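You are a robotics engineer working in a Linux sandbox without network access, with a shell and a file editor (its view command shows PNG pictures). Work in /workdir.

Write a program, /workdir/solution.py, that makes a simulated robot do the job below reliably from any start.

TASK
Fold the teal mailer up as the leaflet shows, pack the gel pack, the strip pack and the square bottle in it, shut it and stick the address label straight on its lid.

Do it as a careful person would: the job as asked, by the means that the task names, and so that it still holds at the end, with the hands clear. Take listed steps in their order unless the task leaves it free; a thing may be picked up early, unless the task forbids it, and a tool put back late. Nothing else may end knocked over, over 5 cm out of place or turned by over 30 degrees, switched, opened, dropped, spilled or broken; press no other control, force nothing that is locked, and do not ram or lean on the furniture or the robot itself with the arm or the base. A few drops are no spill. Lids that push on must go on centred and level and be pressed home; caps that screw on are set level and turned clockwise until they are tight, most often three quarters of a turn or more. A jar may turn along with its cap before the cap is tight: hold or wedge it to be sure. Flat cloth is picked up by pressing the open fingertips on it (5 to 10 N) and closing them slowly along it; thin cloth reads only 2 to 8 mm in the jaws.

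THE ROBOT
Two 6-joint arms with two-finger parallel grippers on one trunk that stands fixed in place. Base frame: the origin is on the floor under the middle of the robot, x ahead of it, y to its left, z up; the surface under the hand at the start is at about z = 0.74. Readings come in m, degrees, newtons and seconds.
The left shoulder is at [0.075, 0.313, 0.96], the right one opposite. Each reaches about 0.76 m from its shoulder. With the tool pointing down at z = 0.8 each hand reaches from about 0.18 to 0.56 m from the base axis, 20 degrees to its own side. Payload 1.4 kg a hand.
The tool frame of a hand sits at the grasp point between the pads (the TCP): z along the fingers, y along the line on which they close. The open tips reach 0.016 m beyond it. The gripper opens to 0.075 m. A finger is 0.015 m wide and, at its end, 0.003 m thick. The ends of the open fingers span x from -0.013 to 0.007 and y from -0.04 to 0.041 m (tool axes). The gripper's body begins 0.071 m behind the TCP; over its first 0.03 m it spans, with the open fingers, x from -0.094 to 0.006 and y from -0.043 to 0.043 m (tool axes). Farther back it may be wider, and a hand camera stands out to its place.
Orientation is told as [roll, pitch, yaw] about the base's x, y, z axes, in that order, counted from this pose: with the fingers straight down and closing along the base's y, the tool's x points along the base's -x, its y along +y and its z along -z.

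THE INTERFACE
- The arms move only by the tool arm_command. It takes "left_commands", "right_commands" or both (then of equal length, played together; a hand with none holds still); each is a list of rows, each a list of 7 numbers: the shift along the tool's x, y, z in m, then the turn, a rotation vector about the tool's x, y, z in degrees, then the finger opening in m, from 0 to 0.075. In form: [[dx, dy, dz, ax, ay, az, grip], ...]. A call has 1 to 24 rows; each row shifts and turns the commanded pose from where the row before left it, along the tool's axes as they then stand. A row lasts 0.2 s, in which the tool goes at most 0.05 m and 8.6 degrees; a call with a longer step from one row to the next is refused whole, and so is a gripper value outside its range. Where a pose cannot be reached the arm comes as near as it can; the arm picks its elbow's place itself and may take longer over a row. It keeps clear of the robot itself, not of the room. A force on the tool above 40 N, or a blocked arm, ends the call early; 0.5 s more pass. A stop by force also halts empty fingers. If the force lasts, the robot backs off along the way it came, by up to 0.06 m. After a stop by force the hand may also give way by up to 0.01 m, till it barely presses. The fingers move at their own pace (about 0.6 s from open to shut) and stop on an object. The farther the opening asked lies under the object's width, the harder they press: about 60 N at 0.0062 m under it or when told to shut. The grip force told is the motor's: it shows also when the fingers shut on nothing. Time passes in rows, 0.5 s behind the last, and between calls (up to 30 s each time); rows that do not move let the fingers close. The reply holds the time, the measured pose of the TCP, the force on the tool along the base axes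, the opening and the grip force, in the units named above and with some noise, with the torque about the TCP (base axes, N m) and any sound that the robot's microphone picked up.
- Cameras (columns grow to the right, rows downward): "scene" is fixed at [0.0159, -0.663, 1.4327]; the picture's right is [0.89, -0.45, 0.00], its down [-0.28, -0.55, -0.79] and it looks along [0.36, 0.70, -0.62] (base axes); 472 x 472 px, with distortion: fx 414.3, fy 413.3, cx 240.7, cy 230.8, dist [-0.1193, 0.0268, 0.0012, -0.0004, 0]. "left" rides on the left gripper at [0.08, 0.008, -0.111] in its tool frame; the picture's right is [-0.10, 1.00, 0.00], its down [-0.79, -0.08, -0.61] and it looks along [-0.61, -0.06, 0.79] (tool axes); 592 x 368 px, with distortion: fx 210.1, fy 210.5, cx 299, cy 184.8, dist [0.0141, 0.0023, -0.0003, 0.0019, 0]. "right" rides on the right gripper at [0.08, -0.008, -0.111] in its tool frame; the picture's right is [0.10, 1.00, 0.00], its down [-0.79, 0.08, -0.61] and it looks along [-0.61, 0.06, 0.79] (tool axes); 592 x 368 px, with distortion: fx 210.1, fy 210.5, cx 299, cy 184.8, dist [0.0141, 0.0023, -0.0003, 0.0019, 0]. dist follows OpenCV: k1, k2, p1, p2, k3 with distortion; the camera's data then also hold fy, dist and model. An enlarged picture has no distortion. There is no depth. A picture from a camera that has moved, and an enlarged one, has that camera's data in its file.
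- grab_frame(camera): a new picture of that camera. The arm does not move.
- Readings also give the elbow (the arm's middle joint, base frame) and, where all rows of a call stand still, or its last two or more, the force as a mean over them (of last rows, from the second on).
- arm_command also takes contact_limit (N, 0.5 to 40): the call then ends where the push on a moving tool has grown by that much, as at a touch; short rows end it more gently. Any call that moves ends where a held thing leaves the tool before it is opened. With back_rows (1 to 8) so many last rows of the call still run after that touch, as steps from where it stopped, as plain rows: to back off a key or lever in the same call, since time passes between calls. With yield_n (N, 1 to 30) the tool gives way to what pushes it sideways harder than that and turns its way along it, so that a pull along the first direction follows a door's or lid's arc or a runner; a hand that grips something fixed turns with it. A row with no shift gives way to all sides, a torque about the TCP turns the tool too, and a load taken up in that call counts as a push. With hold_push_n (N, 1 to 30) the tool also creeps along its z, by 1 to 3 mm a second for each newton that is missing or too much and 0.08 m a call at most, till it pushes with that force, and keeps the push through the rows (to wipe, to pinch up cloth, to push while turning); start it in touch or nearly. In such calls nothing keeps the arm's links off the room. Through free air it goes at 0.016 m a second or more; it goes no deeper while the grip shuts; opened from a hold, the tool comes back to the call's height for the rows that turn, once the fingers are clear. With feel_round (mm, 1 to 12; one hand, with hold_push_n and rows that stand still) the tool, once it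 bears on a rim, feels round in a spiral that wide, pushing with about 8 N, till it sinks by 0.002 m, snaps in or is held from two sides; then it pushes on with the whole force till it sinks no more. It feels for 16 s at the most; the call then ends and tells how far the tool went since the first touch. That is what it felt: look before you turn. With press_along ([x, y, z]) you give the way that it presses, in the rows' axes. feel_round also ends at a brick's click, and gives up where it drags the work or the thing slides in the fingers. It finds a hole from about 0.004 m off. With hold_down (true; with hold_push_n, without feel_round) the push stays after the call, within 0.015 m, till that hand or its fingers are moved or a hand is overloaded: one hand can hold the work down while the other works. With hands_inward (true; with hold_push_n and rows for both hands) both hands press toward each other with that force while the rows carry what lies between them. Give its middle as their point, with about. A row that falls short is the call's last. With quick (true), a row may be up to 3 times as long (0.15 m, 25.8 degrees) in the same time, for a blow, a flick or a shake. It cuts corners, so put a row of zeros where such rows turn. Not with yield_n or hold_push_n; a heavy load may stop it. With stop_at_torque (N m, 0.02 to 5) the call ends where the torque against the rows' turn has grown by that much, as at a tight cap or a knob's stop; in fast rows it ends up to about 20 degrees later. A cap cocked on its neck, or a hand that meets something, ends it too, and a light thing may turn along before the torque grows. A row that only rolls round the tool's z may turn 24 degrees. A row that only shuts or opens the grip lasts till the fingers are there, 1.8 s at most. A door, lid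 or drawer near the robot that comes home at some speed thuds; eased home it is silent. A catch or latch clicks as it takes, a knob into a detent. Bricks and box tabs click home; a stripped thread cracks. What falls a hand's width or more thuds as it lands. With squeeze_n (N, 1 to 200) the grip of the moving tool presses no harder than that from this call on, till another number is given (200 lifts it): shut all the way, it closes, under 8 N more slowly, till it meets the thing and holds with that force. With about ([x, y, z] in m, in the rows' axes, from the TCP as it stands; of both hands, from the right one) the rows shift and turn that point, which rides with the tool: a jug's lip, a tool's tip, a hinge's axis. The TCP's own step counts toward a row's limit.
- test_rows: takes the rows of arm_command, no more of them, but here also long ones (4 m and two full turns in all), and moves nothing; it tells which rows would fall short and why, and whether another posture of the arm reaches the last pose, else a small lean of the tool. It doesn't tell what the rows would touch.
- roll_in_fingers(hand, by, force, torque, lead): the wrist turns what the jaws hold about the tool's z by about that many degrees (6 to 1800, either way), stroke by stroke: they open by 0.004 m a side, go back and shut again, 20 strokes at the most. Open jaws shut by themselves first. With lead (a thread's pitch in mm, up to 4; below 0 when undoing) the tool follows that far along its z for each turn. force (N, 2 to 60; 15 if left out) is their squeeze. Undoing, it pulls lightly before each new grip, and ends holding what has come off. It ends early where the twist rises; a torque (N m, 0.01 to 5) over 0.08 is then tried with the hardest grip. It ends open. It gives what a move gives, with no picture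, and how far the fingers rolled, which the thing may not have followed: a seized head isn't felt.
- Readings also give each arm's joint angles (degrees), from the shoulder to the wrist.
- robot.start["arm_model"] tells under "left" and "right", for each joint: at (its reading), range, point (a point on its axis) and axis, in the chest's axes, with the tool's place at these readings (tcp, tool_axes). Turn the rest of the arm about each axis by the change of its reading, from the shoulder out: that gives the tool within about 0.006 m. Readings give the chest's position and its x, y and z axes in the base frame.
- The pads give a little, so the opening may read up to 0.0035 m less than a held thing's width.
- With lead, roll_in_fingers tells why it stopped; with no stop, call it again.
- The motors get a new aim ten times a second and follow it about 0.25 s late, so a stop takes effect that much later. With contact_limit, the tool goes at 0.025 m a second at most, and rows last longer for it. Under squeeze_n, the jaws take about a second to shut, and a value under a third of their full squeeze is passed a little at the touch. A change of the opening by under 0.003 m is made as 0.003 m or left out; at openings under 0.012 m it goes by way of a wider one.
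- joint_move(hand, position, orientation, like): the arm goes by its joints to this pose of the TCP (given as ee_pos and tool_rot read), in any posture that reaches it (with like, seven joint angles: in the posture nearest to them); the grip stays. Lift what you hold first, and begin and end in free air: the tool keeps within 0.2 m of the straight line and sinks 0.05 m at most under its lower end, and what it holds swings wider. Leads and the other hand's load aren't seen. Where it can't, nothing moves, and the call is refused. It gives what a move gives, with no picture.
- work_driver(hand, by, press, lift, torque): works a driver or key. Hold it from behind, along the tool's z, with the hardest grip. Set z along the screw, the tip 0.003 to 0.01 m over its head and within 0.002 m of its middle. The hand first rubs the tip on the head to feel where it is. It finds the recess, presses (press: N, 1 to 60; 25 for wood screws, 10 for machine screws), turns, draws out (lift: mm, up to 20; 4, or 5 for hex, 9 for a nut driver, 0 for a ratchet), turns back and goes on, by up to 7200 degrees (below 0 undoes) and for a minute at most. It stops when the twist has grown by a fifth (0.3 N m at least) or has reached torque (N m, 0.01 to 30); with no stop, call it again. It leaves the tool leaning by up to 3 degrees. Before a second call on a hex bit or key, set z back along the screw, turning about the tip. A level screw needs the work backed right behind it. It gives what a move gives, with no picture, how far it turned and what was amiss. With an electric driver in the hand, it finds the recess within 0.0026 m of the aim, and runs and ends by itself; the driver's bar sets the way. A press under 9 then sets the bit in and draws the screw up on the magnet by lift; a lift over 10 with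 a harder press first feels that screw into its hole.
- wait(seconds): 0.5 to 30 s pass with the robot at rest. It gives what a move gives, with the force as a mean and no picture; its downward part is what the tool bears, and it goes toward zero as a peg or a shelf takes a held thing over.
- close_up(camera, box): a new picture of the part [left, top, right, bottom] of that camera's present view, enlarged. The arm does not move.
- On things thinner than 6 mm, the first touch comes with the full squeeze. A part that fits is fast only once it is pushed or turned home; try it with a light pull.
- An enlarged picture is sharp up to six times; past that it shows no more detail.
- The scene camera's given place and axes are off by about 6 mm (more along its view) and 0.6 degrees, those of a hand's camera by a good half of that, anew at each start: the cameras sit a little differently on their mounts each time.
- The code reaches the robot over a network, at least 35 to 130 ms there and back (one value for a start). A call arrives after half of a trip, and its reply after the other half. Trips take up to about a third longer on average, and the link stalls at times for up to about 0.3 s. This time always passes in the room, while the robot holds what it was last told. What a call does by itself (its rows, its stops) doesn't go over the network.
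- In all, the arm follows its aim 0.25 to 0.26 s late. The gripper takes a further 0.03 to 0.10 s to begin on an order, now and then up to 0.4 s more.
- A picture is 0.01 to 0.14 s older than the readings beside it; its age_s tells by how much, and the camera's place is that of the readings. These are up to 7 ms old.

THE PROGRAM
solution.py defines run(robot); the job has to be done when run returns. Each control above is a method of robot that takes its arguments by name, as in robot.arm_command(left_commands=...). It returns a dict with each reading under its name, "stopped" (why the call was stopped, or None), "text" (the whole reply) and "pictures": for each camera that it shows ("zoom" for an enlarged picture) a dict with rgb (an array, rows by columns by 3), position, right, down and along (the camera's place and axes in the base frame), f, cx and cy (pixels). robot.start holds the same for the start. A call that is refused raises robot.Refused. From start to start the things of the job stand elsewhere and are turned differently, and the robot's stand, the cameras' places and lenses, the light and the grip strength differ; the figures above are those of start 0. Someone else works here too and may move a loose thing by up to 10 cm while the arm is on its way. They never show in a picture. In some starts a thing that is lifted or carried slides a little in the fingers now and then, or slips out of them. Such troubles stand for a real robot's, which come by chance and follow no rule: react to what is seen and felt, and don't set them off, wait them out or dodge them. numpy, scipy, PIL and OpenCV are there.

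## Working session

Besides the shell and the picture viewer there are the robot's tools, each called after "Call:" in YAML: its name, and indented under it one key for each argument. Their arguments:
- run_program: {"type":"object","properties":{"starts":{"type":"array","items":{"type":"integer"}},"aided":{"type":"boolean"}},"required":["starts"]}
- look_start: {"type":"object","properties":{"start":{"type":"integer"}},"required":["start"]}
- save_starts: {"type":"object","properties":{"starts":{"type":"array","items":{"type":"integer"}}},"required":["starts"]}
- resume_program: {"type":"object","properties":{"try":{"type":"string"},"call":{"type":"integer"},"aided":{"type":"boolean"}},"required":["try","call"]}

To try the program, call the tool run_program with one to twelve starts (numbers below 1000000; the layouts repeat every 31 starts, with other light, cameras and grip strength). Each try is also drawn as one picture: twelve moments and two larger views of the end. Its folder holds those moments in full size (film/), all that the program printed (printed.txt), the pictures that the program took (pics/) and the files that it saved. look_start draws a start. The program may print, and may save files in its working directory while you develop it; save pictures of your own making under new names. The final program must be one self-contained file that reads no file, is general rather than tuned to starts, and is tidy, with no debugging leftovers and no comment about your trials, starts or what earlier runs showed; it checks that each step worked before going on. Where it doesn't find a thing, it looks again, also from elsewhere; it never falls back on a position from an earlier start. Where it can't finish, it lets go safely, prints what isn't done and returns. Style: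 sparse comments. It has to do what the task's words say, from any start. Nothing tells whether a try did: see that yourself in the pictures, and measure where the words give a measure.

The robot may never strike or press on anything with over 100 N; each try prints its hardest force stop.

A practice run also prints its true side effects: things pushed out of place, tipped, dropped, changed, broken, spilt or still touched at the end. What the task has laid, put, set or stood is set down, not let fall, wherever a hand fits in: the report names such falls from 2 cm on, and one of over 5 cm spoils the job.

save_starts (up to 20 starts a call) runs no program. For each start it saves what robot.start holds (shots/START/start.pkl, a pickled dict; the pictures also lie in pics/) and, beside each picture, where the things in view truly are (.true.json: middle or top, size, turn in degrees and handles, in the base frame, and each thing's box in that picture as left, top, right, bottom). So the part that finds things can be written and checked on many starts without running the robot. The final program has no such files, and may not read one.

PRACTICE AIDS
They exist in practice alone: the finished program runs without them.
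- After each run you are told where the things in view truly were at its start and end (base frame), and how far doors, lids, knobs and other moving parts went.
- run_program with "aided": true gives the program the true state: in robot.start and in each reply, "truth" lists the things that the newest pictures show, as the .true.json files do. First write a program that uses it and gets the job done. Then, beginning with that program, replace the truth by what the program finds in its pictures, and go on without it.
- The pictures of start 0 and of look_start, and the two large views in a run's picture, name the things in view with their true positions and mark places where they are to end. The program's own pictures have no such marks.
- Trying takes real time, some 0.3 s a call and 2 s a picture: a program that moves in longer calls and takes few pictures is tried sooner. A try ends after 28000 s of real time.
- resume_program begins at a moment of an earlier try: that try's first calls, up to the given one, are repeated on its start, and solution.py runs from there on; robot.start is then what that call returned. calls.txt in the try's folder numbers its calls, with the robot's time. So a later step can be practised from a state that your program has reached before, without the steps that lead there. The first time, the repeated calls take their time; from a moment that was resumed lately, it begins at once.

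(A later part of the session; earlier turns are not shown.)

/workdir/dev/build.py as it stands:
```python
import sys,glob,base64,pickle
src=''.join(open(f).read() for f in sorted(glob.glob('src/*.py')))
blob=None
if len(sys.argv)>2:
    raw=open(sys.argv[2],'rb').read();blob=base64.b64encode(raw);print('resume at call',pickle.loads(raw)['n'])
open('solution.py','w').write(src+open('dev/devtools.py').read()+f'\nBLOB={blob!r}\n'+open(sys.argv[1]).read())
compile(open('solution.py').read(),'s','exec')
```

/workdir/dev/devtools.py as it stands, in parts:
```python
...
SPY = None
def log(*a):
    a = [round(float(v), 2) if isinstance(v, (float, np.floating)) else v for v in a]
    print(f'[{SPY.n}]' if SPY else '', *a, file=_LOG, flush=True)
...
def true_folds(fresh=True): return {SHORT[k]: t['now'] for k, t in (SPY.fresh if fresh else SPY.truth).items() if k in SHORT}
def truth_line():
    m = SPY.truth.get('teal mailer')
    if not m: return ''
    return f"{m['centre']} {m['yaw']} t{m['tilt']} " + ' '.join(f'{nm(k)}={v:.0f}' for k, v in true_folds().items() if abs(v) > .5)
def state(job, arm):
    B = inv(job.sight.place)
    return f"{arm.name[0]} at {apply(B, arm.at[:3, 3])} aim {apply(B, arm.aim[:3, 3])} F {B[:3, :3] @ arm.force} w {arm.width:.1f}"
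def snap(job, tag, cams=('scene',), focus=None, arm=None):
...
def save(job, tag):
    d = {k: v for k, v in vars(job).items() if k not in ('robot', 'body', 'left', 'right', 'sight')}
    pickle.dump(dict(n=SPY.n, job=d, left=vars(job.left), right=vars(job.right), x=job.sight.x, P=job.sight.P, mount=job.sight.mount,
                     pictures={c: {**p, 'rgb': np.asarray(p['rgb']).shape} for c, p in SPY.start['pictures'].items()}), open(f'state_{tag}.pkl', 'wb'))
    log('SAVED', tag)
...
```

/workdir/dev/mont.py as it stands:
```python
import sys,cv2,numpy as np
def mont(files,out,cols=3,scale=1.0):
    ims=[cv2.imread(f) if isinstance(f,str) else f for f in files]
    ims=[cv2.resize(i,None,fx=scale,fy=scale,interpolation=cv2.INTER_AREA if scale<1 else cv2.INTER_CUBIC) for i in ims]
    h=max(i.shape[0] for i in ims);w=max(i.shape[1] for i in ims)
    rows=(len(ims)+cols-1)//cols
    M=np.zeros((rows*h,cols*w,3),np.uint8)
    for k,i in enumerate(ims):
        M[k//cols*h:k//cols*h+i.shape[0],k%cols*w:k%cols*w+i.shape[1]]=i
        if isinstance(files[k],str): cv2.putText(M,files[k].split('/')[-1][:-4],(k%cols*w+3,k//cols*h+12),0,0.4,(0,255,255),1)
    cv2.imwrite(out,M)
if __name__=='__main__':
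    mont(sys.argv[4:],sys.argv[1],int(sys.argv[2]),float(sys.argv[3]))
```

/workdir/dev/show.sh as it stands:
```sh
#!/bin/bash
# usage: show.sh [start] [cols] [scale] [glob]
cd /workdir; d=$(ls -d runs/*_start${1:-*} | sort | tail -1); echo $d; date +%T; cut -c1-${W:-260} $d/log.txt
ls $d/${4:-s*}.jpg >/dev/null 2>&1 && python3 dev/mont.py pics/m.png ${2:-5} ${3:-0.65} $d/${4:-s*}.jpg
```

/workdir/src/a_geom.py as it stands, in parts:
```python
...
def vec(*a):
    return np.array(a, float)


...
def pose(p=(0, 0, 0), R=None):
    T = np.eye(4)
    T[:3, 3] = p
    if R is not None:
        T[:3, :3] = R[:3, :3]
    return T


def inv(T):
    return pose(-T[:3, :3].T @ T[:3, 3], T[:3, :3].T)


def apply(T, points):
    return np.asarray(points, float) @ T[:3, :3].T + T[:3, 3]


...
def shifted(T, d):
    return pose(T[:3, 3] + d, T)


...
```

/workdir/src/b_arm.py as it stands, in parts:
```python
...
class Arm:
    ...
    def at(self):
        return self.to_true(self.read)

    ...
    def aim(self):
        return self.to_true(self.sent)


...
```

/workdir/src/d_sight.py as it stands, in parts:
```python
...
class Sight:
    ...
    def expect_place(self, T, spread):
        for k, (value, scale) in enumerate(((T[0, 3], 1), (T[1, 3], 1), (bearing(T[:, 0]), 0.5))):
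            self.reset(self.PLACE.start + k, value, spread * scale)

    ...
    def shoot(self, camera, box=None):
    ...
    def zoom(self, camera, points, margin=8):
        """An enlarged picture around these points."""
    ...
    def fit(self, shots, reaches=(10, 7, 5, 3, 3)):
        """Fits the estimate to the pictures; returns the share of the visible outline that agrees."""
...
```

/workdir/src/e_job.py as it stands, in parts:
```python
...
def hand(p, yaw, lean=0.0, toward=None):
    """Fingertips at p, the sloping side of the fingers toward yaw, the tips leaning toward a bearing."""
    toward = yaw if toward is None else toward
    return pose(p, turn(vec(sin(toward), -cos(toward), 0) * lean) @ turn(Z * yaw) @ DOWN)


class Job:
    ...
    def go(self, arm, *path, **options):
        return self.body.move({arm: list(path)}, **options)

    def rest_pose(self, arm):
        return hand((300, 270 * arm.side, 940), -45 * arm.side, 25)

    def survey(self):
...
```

Call:
run_program:
  starts: [6]
  aided: true

```text
start 6: the program ran to its end; ended at 85 s after 61 calls; force stops 0; side effects: wj mailer is still touched; picture: runs/006_start6/film.png
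truly, at the start (base frame, m): teal mailer middle [0.43, -0.059, 0.741], turned -93.0 degrees; gel pack middle [0.517, 0.254, 0.748], turned 119.0 degrees; teal mailer inside top [0.434, -0.059, 0.743], turned -93.0 degrees; strip pack middle [0.413, 0.264, 0.748], turned 61.0 degrees; square bottle middle [0.606, 0.359, 0.755], turned 9.0 degrees; address label middle [0.503, -0.371, 0.815], turned -95.0 degrees; teal mailer right front ear middle [0.343, -0.173, 0.741], turned to -0.0 degrees (shut 90.0, open 0.0); teal mailer front wall middle [0.348, -0.055, 0.741], turned to -0.0 degrees (shut 90.0, open 0.0); teal mailer right outer wall middle [0.424, -0.186, 0.741], turned to -0.0 degrees (shut 90.0, open 0.0); teal mailer right wall top middle [0.422, -0.218, 0.741], turned to 0.0 degrees (shut 90.0, open 0.0); teal mailer right inner wall middle [0.421, -0.25, 0.741], turned to 0.0 degrees (shut 90.0, open 0.0); teal mailer left front ear middle [0.354, 0.064, 0.741], turned to -0.0 degrees (shut 90.0, open 0.0); teal mailer right back ear middle [0.506, -0.181, 0.741], turned to 0.0 degrees (shut 90.0, open 0.0); teal mailer back wall middle [0.513, -0.063, 0.741], turned to -0.0 degrees (shut 90.0, open 0.0); teal mailer left outer wall middle [0.436, 0.069, 0.741], turned to -0.0 degrees (shut 90.0, open 0.0); teal mailer left wall top middle [0.438, 0.101, 0.741], turned to 0.0 degrees (shut 90.0, open 0.0)
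truly, at the end (base frame, m): teal mailer middle [0.43, -0.059, 0.741], turned -93.0 degrees; gel pack middle [0.517, 0.254, 0.748], turned 119.0 degrees; teal mailer inside top [0.434, -0.059, 0.743], turned -93.0 degrees; strip pack middle [0.413, 0.264, 0.748], turned 61.0 degrees; square bottle middle [0.606, 0.359, 0.755], turned 9.0 degrees; address label middle [0.504, -0.37, 0.815], turned -95.0 degrees; teal mailer right inner wall middle [0.421, -0.25, 0.741], turned to 0.0 degrees (shut 90.0, open 0.0); teal mailer right wall top middle [0.422, -0.218, 0.741], turned to 0.0 degrees (shut 90.0, open 0.0); teal mailer left outer wall middle [0.436, 0.069, 0.741], turned to 0.0 degrees (shut 90.0, open 0.0); teal mailer back wall middle [0.513, -0.063, 0.741], turned to -0.0 degrees (shut 90.0, open 0.0); teal mailer right outer wall middle [0.424, -0.186, 0.741], turned to -0.0 degrees (shut 90.0, open 0.0); teal mailer front wall middle [0.348, -0.055, 0.741], turned to -0.0 degrees (shut 90.0, open 0.0); teal mailer left back ear middle [0.517, 0.056, 0.741], turned to 0.0 degrees (shut 90.0, open 0.0); teal mailer left front ear middle [0.354, 0.064, 0.741], turned to 0.0 degrees (shut 90.0, open 0.0); teal mailer left wall top middle [0.438, 0.101, 0.741], turned to -0.0 degrees (shut 90.0, open 0.0); teal mailer right back ear middle [0.506, -0.181, 0.741], turned to -0.0 degrees (shut 90.0, open 0.0)
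truly, parts that move: teal mailer right front ear turns from 90 (shut) to 0 (open) degrees: -0 at the start, -0 to -0 on the way, 0 at the end; teal mailer front wall turns from 90 (shut) to 0 (open) degrees: -0 at the start, -0 to -0 on the way, -0 at the end; teal mailer right outer wall turns from 90 (shut) to 0 (open) degrees: -0 at the start, -0 to -0 on the way, -0 at the end; teal mailer right wall top turns from 90 (shut) to 0 (open) degrees: 0 at the start, 0 to 0 on the way, 0 at the end; teal mailer right inner wall turns from 90 (shut) to 0 (open) degrees: 0 at the start, 0 to 0 on the way, 0 at the end; teal mailer left front ear turns from 90 (shut) to 0 (open) degrees: -0 at the start, -0 to -0 on the way, 0 at the end; teal mailer right back ear turns from 90 (shut) to 0 (open) degrees: 0 at the start, 0 to 0 on the way, -0 at the end; teal mailer back wall turns from 90 (shut) to 0 (open) degrees: -0 at the start, -0 to -0 on the way, -0 at the end
```

```bash
cd /workdir; dev/show.sh 6 4 0.9
```

```text
runs/006_start6
17:26:13
[4] blank 0.9
[4] fit 0.75
[4] fit 0.66
[4] fit 0.71
[7] calib True 0.77
[9] calib True 0.78
[11] calib True 0.81
[13] calib True 0.76
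[17] calib True 0.82
[19] calib True 0.79
[21] calib True 0.83
[23] calib True 0.78
[24] [[  1.    0.6  -0.4  -0.3  -1.2   0.1]
 [  0.4   0.    0.2  -1.5  -1.4   0.2]
 [ -0.8   0.1   4.4  -0.3   0.1   0.2]
 [ -1.2  -0.4   2.1  -0.   -0.2   0. ]
 [ -1.   -1.6  -4.9   0.5  -0.1  -0.4]
 [435.7 -59.7 -92.7  -0.   -0.   -0. ]]
[24] [[0.2 0.3 0.4 0.3 0.1 0.4]
 [0.2 0.3 0.4 0.3 0.1 0.4]
 [0.6 0.4 0.7 0.1 0.2 0.2]
 [0.6 0.4 0.7 0.1 0.2 0.2]
 [5.  5.1 2.9 0.2 0.2 0.3]
 [1.2 1.4 0.2 0.  0.  0. ]]
[24] [0.43, -0.059, 0.741] -93.0 t0 
[24] SAVED cal
[25]    ! arm_command None ['left hand out of reach, approached as far as the arm can: row 13 (row 13: joint 4 at its end (1 is at the shoulder); short by 0.006 m and 0.0 degrees)']
[26] l at [-45.5  -2.7  15.1] aim [-40.  -0.  10.] F [ 1.2  1.5 -0.4] w 0.0
[27] l at [-44.6  -1.6  14. ] aim [-40.  -0.   6.] F [-0.1  0.4  0.8] w 0.0
[28] l at [-44.4  -1.2  13.6] aim [-40.  -0.   3.] F [-0.6 -1.   0.5] w 0.0
[29] l at [-44.   -0.6  10.1] aim [-40.  -0.  -0.] F [0.3 1.  0.1] w 0.0
[30] l at [-44.7  -1.8   5.1] aim [-40.  -0.  -3.] F [-3.3 -3.6  0.6] w 0.0
[31] l at [-43.3  -0.7   2.3] aim [-40.  -0.  -6.] F [-0.4 -0.2  1.4] w 0.0
[32] l at [-43.1  -0.6   2.1] aim [-40.  -0. -10.] F [0.4 0.4 3. ] w 0.0
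[33] l at [-42.8  -0.7   2.1] aim [-40.  -0. -14.] F [1.9 2.5 5.1] w 0.0
[35] r at [225.    4.6  38.1] aim [232.   0.   8.] F [-0.5 -3.4 10.4] w 0.0
[36] r at [223.1   5.5  37.4] aim [232.  -0.   4.] F [ 0.  -2.9 12.4] w 0.0
[37] r at [222.5   5.7  36.6] aim [232.   0.  -0.] F [-0.3 -4.  13.8] w 0.0
[38] r at [222.    5.9  36.5] aim [232.   0.  -3.] F [-0.3 -4.8 15.1] w 0.0
[40] down [0.43, -0.059, 0.741] -93.0 t0  | r at [222.    5.9  36.5] aim [232.   0.  -3.] F [-0.3 -4.8 15.1] w 0.0
[43] touch [0.43, -0.059, 0.741] -93.0 t0  | r at [212.2   9.6  32.6] aim [213.   0.  -2.] F [ 3.2 -3.4 15.4] w 0.0
[45] x212 [0.43, -0.059, 0.741] -93.0 t0  | r at [212.4   9.7  32.7] aim [212.   0.  10.] F [ 3.3 -1.  11.5] w 0.0
[47] x208 [0.43, -0.059, 0.741] -93.0 t0  | r at [212.8   8.7  31.9] aim [208.   0.  22.] F [2.1 1.5 5.3] w 0.0
[49] x190 [0.43, -0.059, 0.741] -93.0 t0  | r at [196.9   5.   28.4] aim [190.   0.  24.] F [2.7 1.  3.5] w 0.0
[51] x150 [0.43, -0.059, 0.741] -93.0 t0  | r at [152.   -0.5  26.1] aim [150.  -0.  28.] F [-0.7  1.6  0. ] w 0.0
[53] x110 [0.43, -0.059, 0.741] -93.0 t0  | r at [110.7  -2.9  35.9] aim [110.  -0.  40.] F [ 0.   1.8 -0.6] w 0.0
[55] x80 [0.43, -0.059, 0.741] -93.0 t0  | r at [80.4 -5.  36.3] aim [80. -0. 40.] F [ 0.8  0.2 -0.6] w 0.0
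[57] x140 [0.43, -0.059, 0.741] -93.0 t0  | r at [138.6  -3.7  34.8] aim [140.  -0.  40.] F [-0.8  1.2 -0.4] w 0.0
[59] x200 [0.43, -0.059, 0.741] -93.0 t0  | r at [198.9  -0.4  42.1] aim [200.  -0.  40.] F [-0.4 -2.1  0.6] w 0.0
[61] wait [0.43, -0.059, 0.741] -93.0 t0  | r at [198.9  -0.4  42.1] aim [200.  -0.  40.] F [-0.4 -2.1  0.6] w 0.0
[61] real 106.92 cpu 2.85
```

View /workdir/pics/m.png

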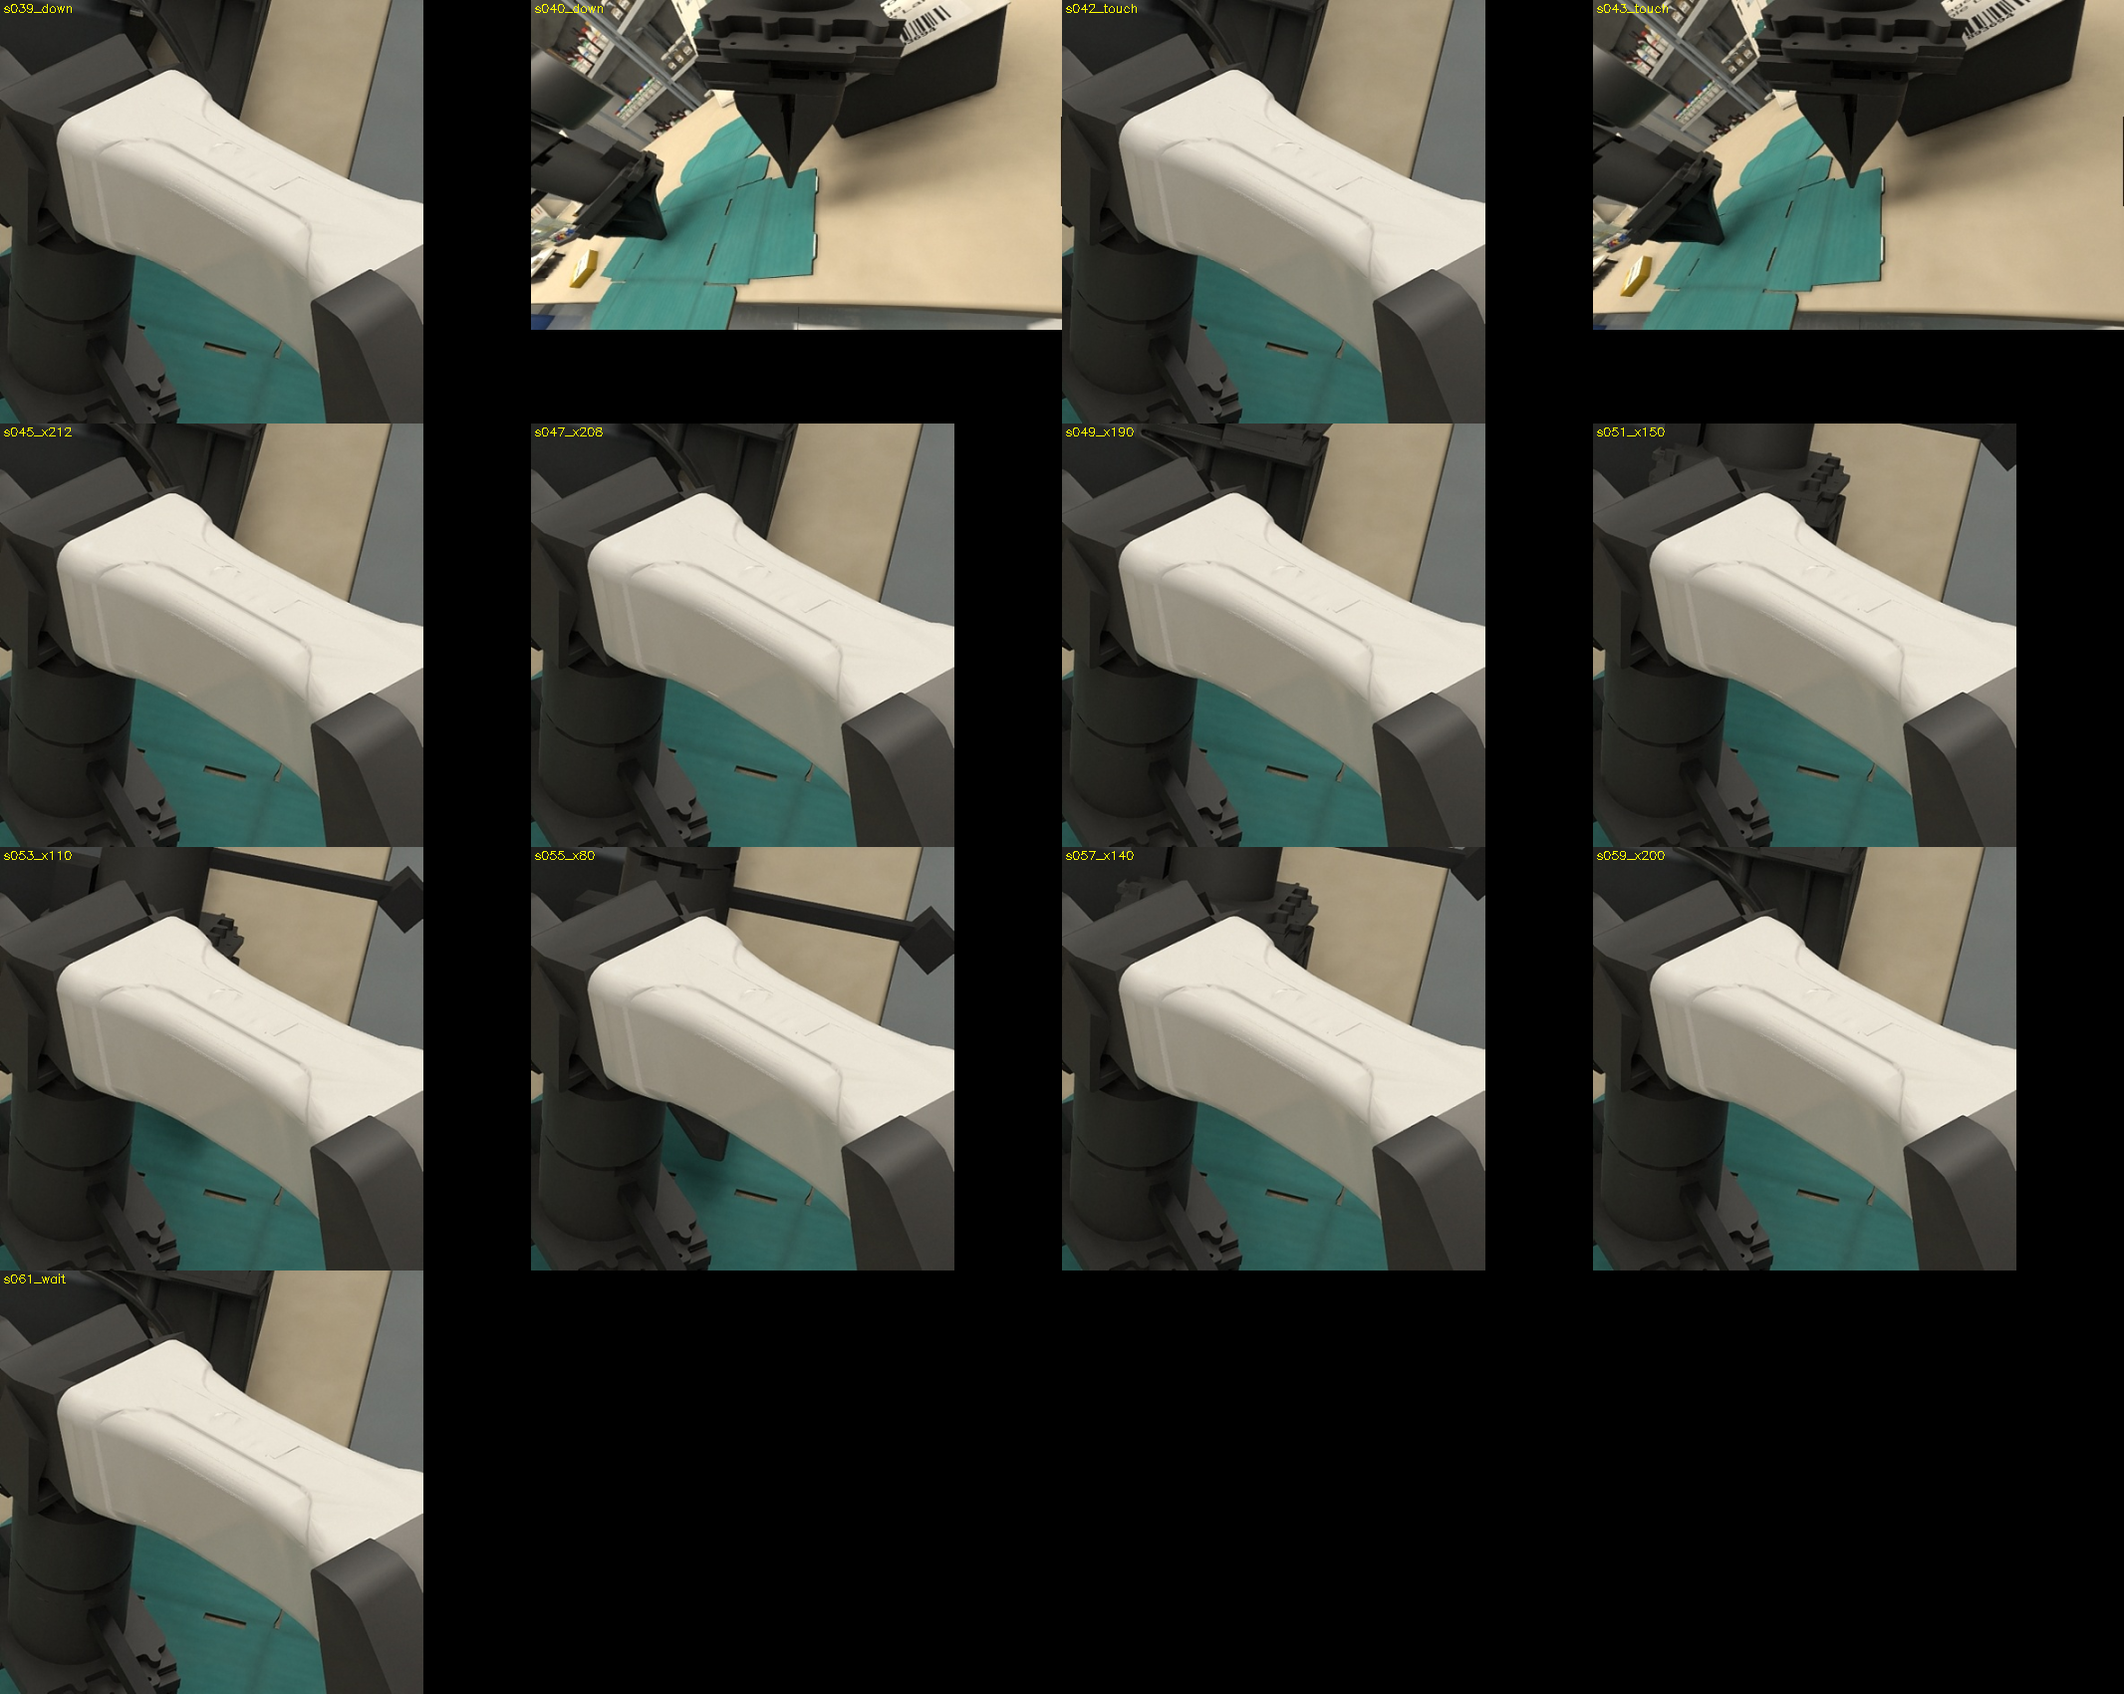

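```bash
cd /workdir; cat >> src/e_job.py <<'E'
E
python3 - <<'E'
s=open('/workdir/src/e_job.py').read()
s=s.replace('''    def rest_pose(''','''    def settle(self, arm, T, within=1.2, tries=4, axes=(1, 1, 1)):
        """Works off the offset that joint friction leaves."""
        for _ in range(tries):
            miss = (T[:3, 3] - arm.at[:3, 3]) * axes
            if np.linalg.norm(miss) < within or np.linalg.norm((arm.aim[:3, 3] - T[:3, 3]) * axes) > 18:
                break
            self.go(arm, shifted(arm.aim, np.clip(miss, -8, 8)))

    def rest_pose(''')
open('/workdir/src/e_job.py','w').write(s)
E
cat > exp/e1.py <<'E'
def experiment(job):
    job.survey()
    S=job.sight;L,R=job.left,job.right
    log(S.x[30:33],truth_line())
    B=S.place
    job.go(L,B@hand((-50,0,40),20,20,40),B@hand((-50,0,0),20,20,40),B@hand((-50,0,-25),20,20,40),rest=2);log(state(job,L))
    save(job,'cal')
    g=40
    def H(x,y,z,lean): return (B@hand((x,y,z),90,lean,180)@pose((0,g/2,0)),g)
    def trial(y,edge,lean,path):
        job.go(R,H(edge+12,y,60,lean),H(edge+12,y,15,lean))
        job.go(R,H(edge+12,y,-6,lean),speed=40);log(state(job,R))
        job.go(R,H(edge-10,y,-3,lean),speed=30,rest=2)
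        snap(job,'touch',('right',),None,R)
        job.go(R,H(edge-11,y,16,lean),speed=30,rest=2)
        snap(job,'up',('right',),None,R)
        for x,z in path:
            job.go(R,H(x,y,z,lean),speed=50,rest=1)
            snap(job,f'x{x}',('right',),None,R)
    trial(0,218,20,((200,28),(170,30),(130,35),(190,35)))
    job.go(R,H(230,0,120,20))
    snap(job,'free',('right','scene'),None,R)
    trial(-78,143,10,((118,25),(90,30),(70,25),(110,30),(110,80)))
    job.robot.wait(seconds=20)
    snap(job,'wait',('right','scene'),None,R)
E
python3 dev/build.py exp/e1.py
```

```text
(no output)
```

Call:
run_program:
  starts: [4]
  aided: true

```text
start 4: the program ran to its end; ended at 83 s after 61 calls; force stops 0; side effects: wj mailer is still touched; picture: runs/007_start4/film.png
truly, at the start (base frame, m): teal mailer middle [0.367, -0.011, 0.741], turned -109.0 degrees; gel pack middle [0.449, 0.292, 0.748], turned -144.0 degrees; teal mailer inside top [0.371, -0.012, 0.743], turned -109.0 degrees; strip pack middle [0.58, 0.221, 0.748], turned 51.0 degrees; square bottle middle [0.371, 0.397, 0.755], turned -44.0 degrees; address label middle [0.366, -0.377, 0.815], turned -80.0 degrees; label feeder middle [0.402, -0.37, 0.777], turned -80.0 degrees; teal mailer right inner wall middle [0.304, -0.192, 0.741], turned to 0.0 degrees (shut 90.0, open 0.0); teal mailer right wall top middle [0.314, -0.162, 0.741], turned to 0.0 degrees (shut 90.0, open 0.0); manifold lid middle [0.293, 0.774, 0.765], turned -90.0 degrees; teal mailer right outer wall middle [0.325, -0.131, 0.741], turned to -0.0 degrees (shut 90.0, open 0.0); teal mailer right back ear middle [0.405, -0.15, 0.741], turned to 0.0 degrees (shut 90.0, open 0.0); teal mailer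 right lid wing middle [0.487, -0.168, 0.741], turned to 0.0 degrees (shut 90.0, open 0.0); teal mailer right front ear middle [0.251, -0.096, 0.741], turned to -0.0 degrees (shut 90.0, open 0.0); stopcock holder middle [0.4, 0.79, 0.748], turned -90.0 degrees
truly, at the end (base frame, m): teal mailer middle [0.369, -0.012, 0.741], turned -109.0 degrees; gel pack middle [0.449, 0.292, 0.748], turned -144.0 degrees; teal mailer inside top [0.373, -0.013, 0.743], turned -109.0 degrees; strip pack middle [0.58, 0.221, 0.748], turned 51.0 degrees; square bottle middle [0.371, 0.397, 0.755], turned -44.0 degrees; address label middle [0.366, -0.377, 0.815], turned -80.0 degrees; teal mailer left outer wall middle [0.411, 0.108, 0.742], turned to 0.0 degrees (shut 90.0, open 0.0); teal mailer right front ear middle [0.252, -0.097, 0.742], turned to 0.9 degrees (shut 90.0, open 0.0); teal mailer back wall middle [0.447, -0.04, 0.742], turned to 0.0 degrees (shut 90.0, open 0.0); teal mailer front wall middle [0.291, 0.015, 0.742], turned to 0.0 degrees (shut 90.0, open 0.0); teal mailer left back ear middle [0.485, 0.073, 0.742], turned to 0.0 degrees (shut 90.0, open 0.0); teal mailer left front ear middle [0.331, 0.127, 0.742], turned to 0.0 degrees (shut 90.0, open 0.0); teal mailer left wall top middle [0.422, 0.139, 0.742], turned to -0.0 degrees (shut 90.0, open 0.0); teal mailer right outer wall middle [0.327, -0.132, 0.741], turned to -0.0 degrees (shut 90.0, open 0.0); teal mailer left inner wall middle [0.432, 0.169, 0.742], turned to -0.0 degrees (shut 90.0, open 0.0); teal mailer right wall top middle [0.316, -0.163, 0.741], turned to 0.0 degrees (shut 90.0, open 0.0)
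truly, parts that move: teal mailer right inner wall turns from 90 (shut) to 0 (open) degrees: 0 at the start, 0 to 0 on the way, 0 at the end; teal mailer right wall top turns from 90 (shut) to 0 (open) degrees: 0 at the start, 0 to 0 on the way, 0 at the end; teal mailer right outer wall turns from 90 (shut) to 0 (open) degrees: -0 at the start, -0 to -0 on the way, -0 at the end; teal mailer right back ear turns from 90 (shut) to 0 (open) degrees: 0 at the start, 0 to 0 on the way, 0 at the end; teal mailer right lid wing turns from 90 (shut) to 0 (open) degrees: 0 at the start, 0 to 0 on the way, 0 at the end; teal mailer right front ear turns from 90 (shut) to 0 (open) degrees: -0 at the start, -0 to 0.9 on the way, 0.9 at the end; teal mailer left front ear turns from 90 (shut) to 0 (open) degrees: -0 at the start, -0 to -0 on the way, 0 at the end; teal mailer left inner wall turns from 90 (shut) to 0 (open) degrees: 0 at the start, 0 to 0 on the way, -0 at the end
```

```bash
cd /workdir; dev/show.sh 4 4 0.7 | tail -n +14
```

```text
[23] calib True 0.78
[24] [ 374.2  -12.9 -109.5] [0.367, -0.011, 0.741] -109.0 t0 
[25] l at [-47.1   6.    2.5] aim [-50.  -0. -25.] F [-2.2 -4.8 13.9] w 0.0
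[25] SAVED cal
[27] r at [211.9   2.8   6.1] aim [211.2   0.    0.8] F [2.5 0.8 8.6] w 39.9
[29] touch [0.368, -0.012, 0.741] -109.0 t0  | r at [209.6   2.1   4.6] aim [189.2   0.    3.8] F [ 9.   0.5 11.8] w 40.5
[31] up [0.369, -0.012, 0.741] -109.0 t0  | r at [193.3  -0.8  18.7] aim [188.2   0.   22.8] F [ 0.1  0.3 -1.3] w 39.9
[33] x200 [0.369, -0.012, 0.741] -109.0 t0  | r at [185.8  -1.1  30.1] aim [181.2   0.   34.8] F [-0.   0.3 -1.3] w 39.9
[35] x170 [0.369, -0.012, 0.741] -109.0 t0  | r at [152.4   0.2  37.8] aim [151.2   0.   36.8] F [ 1.5 -1.4  0.2] w 39.9
[37] x130 [0.369, -0.012, 0.741] -109.0 t0  | r at [112.4   0.5  43. ] aim [111.2   0.   41.8] F [ 1.1 -1.9  0.8] w 39.9
[39] x190 [0.369, -0.012, 0.741] -109.0 t0  | r at [171.2   1.1  39.4] aim [171.2  -0.   41.8] F [-0.8  1.2 -0.1] w 39.9
[42] free [0.369, -0.012, 0.741] -109.0 t0  | r at [212.2  -3.  121.7] aim [211.2   0.  126.8] F [ 0.1  0.7 -1.7] w 39.9
[44] r at [133.4 -76.4   3.5] aim [135.3 -78.   -2.5] F [1.  0.7 4.6] w 39.9
[46] touch [0.369, -0.012, 0.741] -109.0 t0  | r at [125.6 -77.6   2.9] aim [113.3 -78.    0.5] F [3.3 0.5 2.6] w 40.1
[48] up [0.369, -0.012, 0.741] -109.0 t0 feR=1 | r at [117.5 -76.7  17.7] aim [112.3 -78.   19.5] F [ 0.   0.4 -1.6] w 39.9
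[50] x118 [0.369, -0.012, 0.741] -109.0 t0 feR=1 | r at [103.1 -77.2  27.4] aim [ 98.3 -78.   28.5] F [-0.3 -0.1 -1.3] w 39.9
[52] x90 [0.369, -0.012, 0.741] -109.0 t0 feR=1 | r at [ 72.  -76.6  37.4] aim [ 70.3 -78.   33.5] F [ 1.5  0.9 -0.1] w 39.9
[54] x70 [0.369, -0.012, 0.741] -109.0 t0 feR=1 | r at [ 52.6 -76.3  32.4] aim [ 50.3 -78.   28.5] F [ 1.7 -0.6 -0. ] w 39.9
[56] x110 [0.369, -0.012, 0.741] -109.0 t0 feR=1 | r at [ 92.4 -78.2  33.7] aim [ 90.3 -78.   33.5] F [-1.4  1.1  0. ] w 39.9
[58] x110 [0.369, -0.012, 0.741] -109.0 t0 feR=1 | r at [ 94.1 -78.3  81.3] aim [ 90.3 -78.   83.5] F [-0.3  1.3 -0.5] w 39.9
[61] wait [0.369, -0.012, 0.741] -109.0 t0 feR=1 | r at [ 94.1 -78.3  81.3] aim [ 90.3 -78.   83.5] F [-0.3  1.3 -0.5] w 39.9
[61] real 98.06 cpu 2.57
```

View /workdir/pics/m.png

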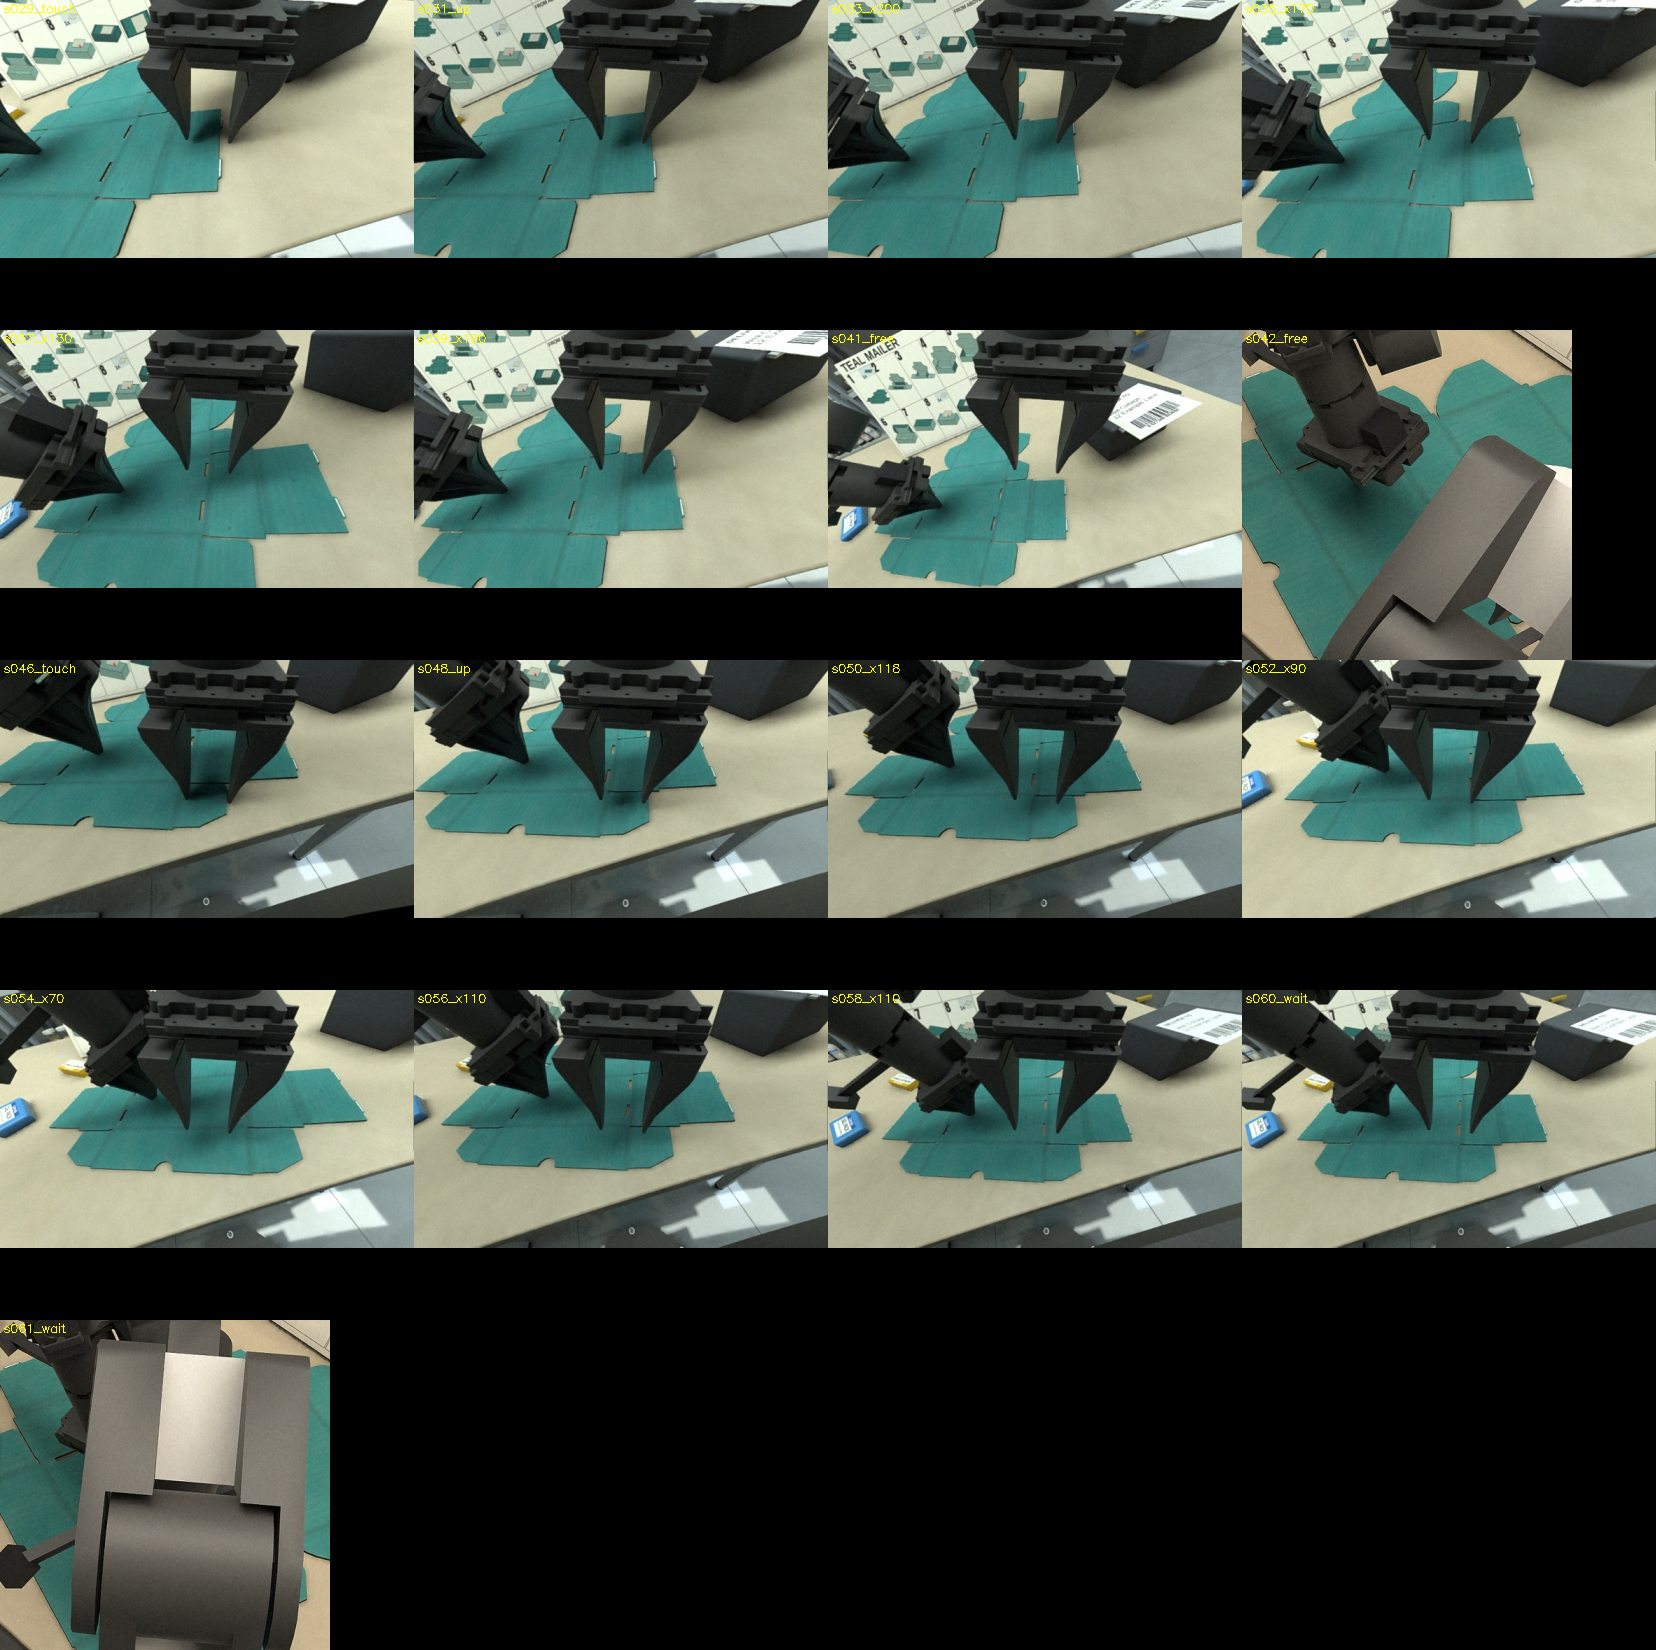

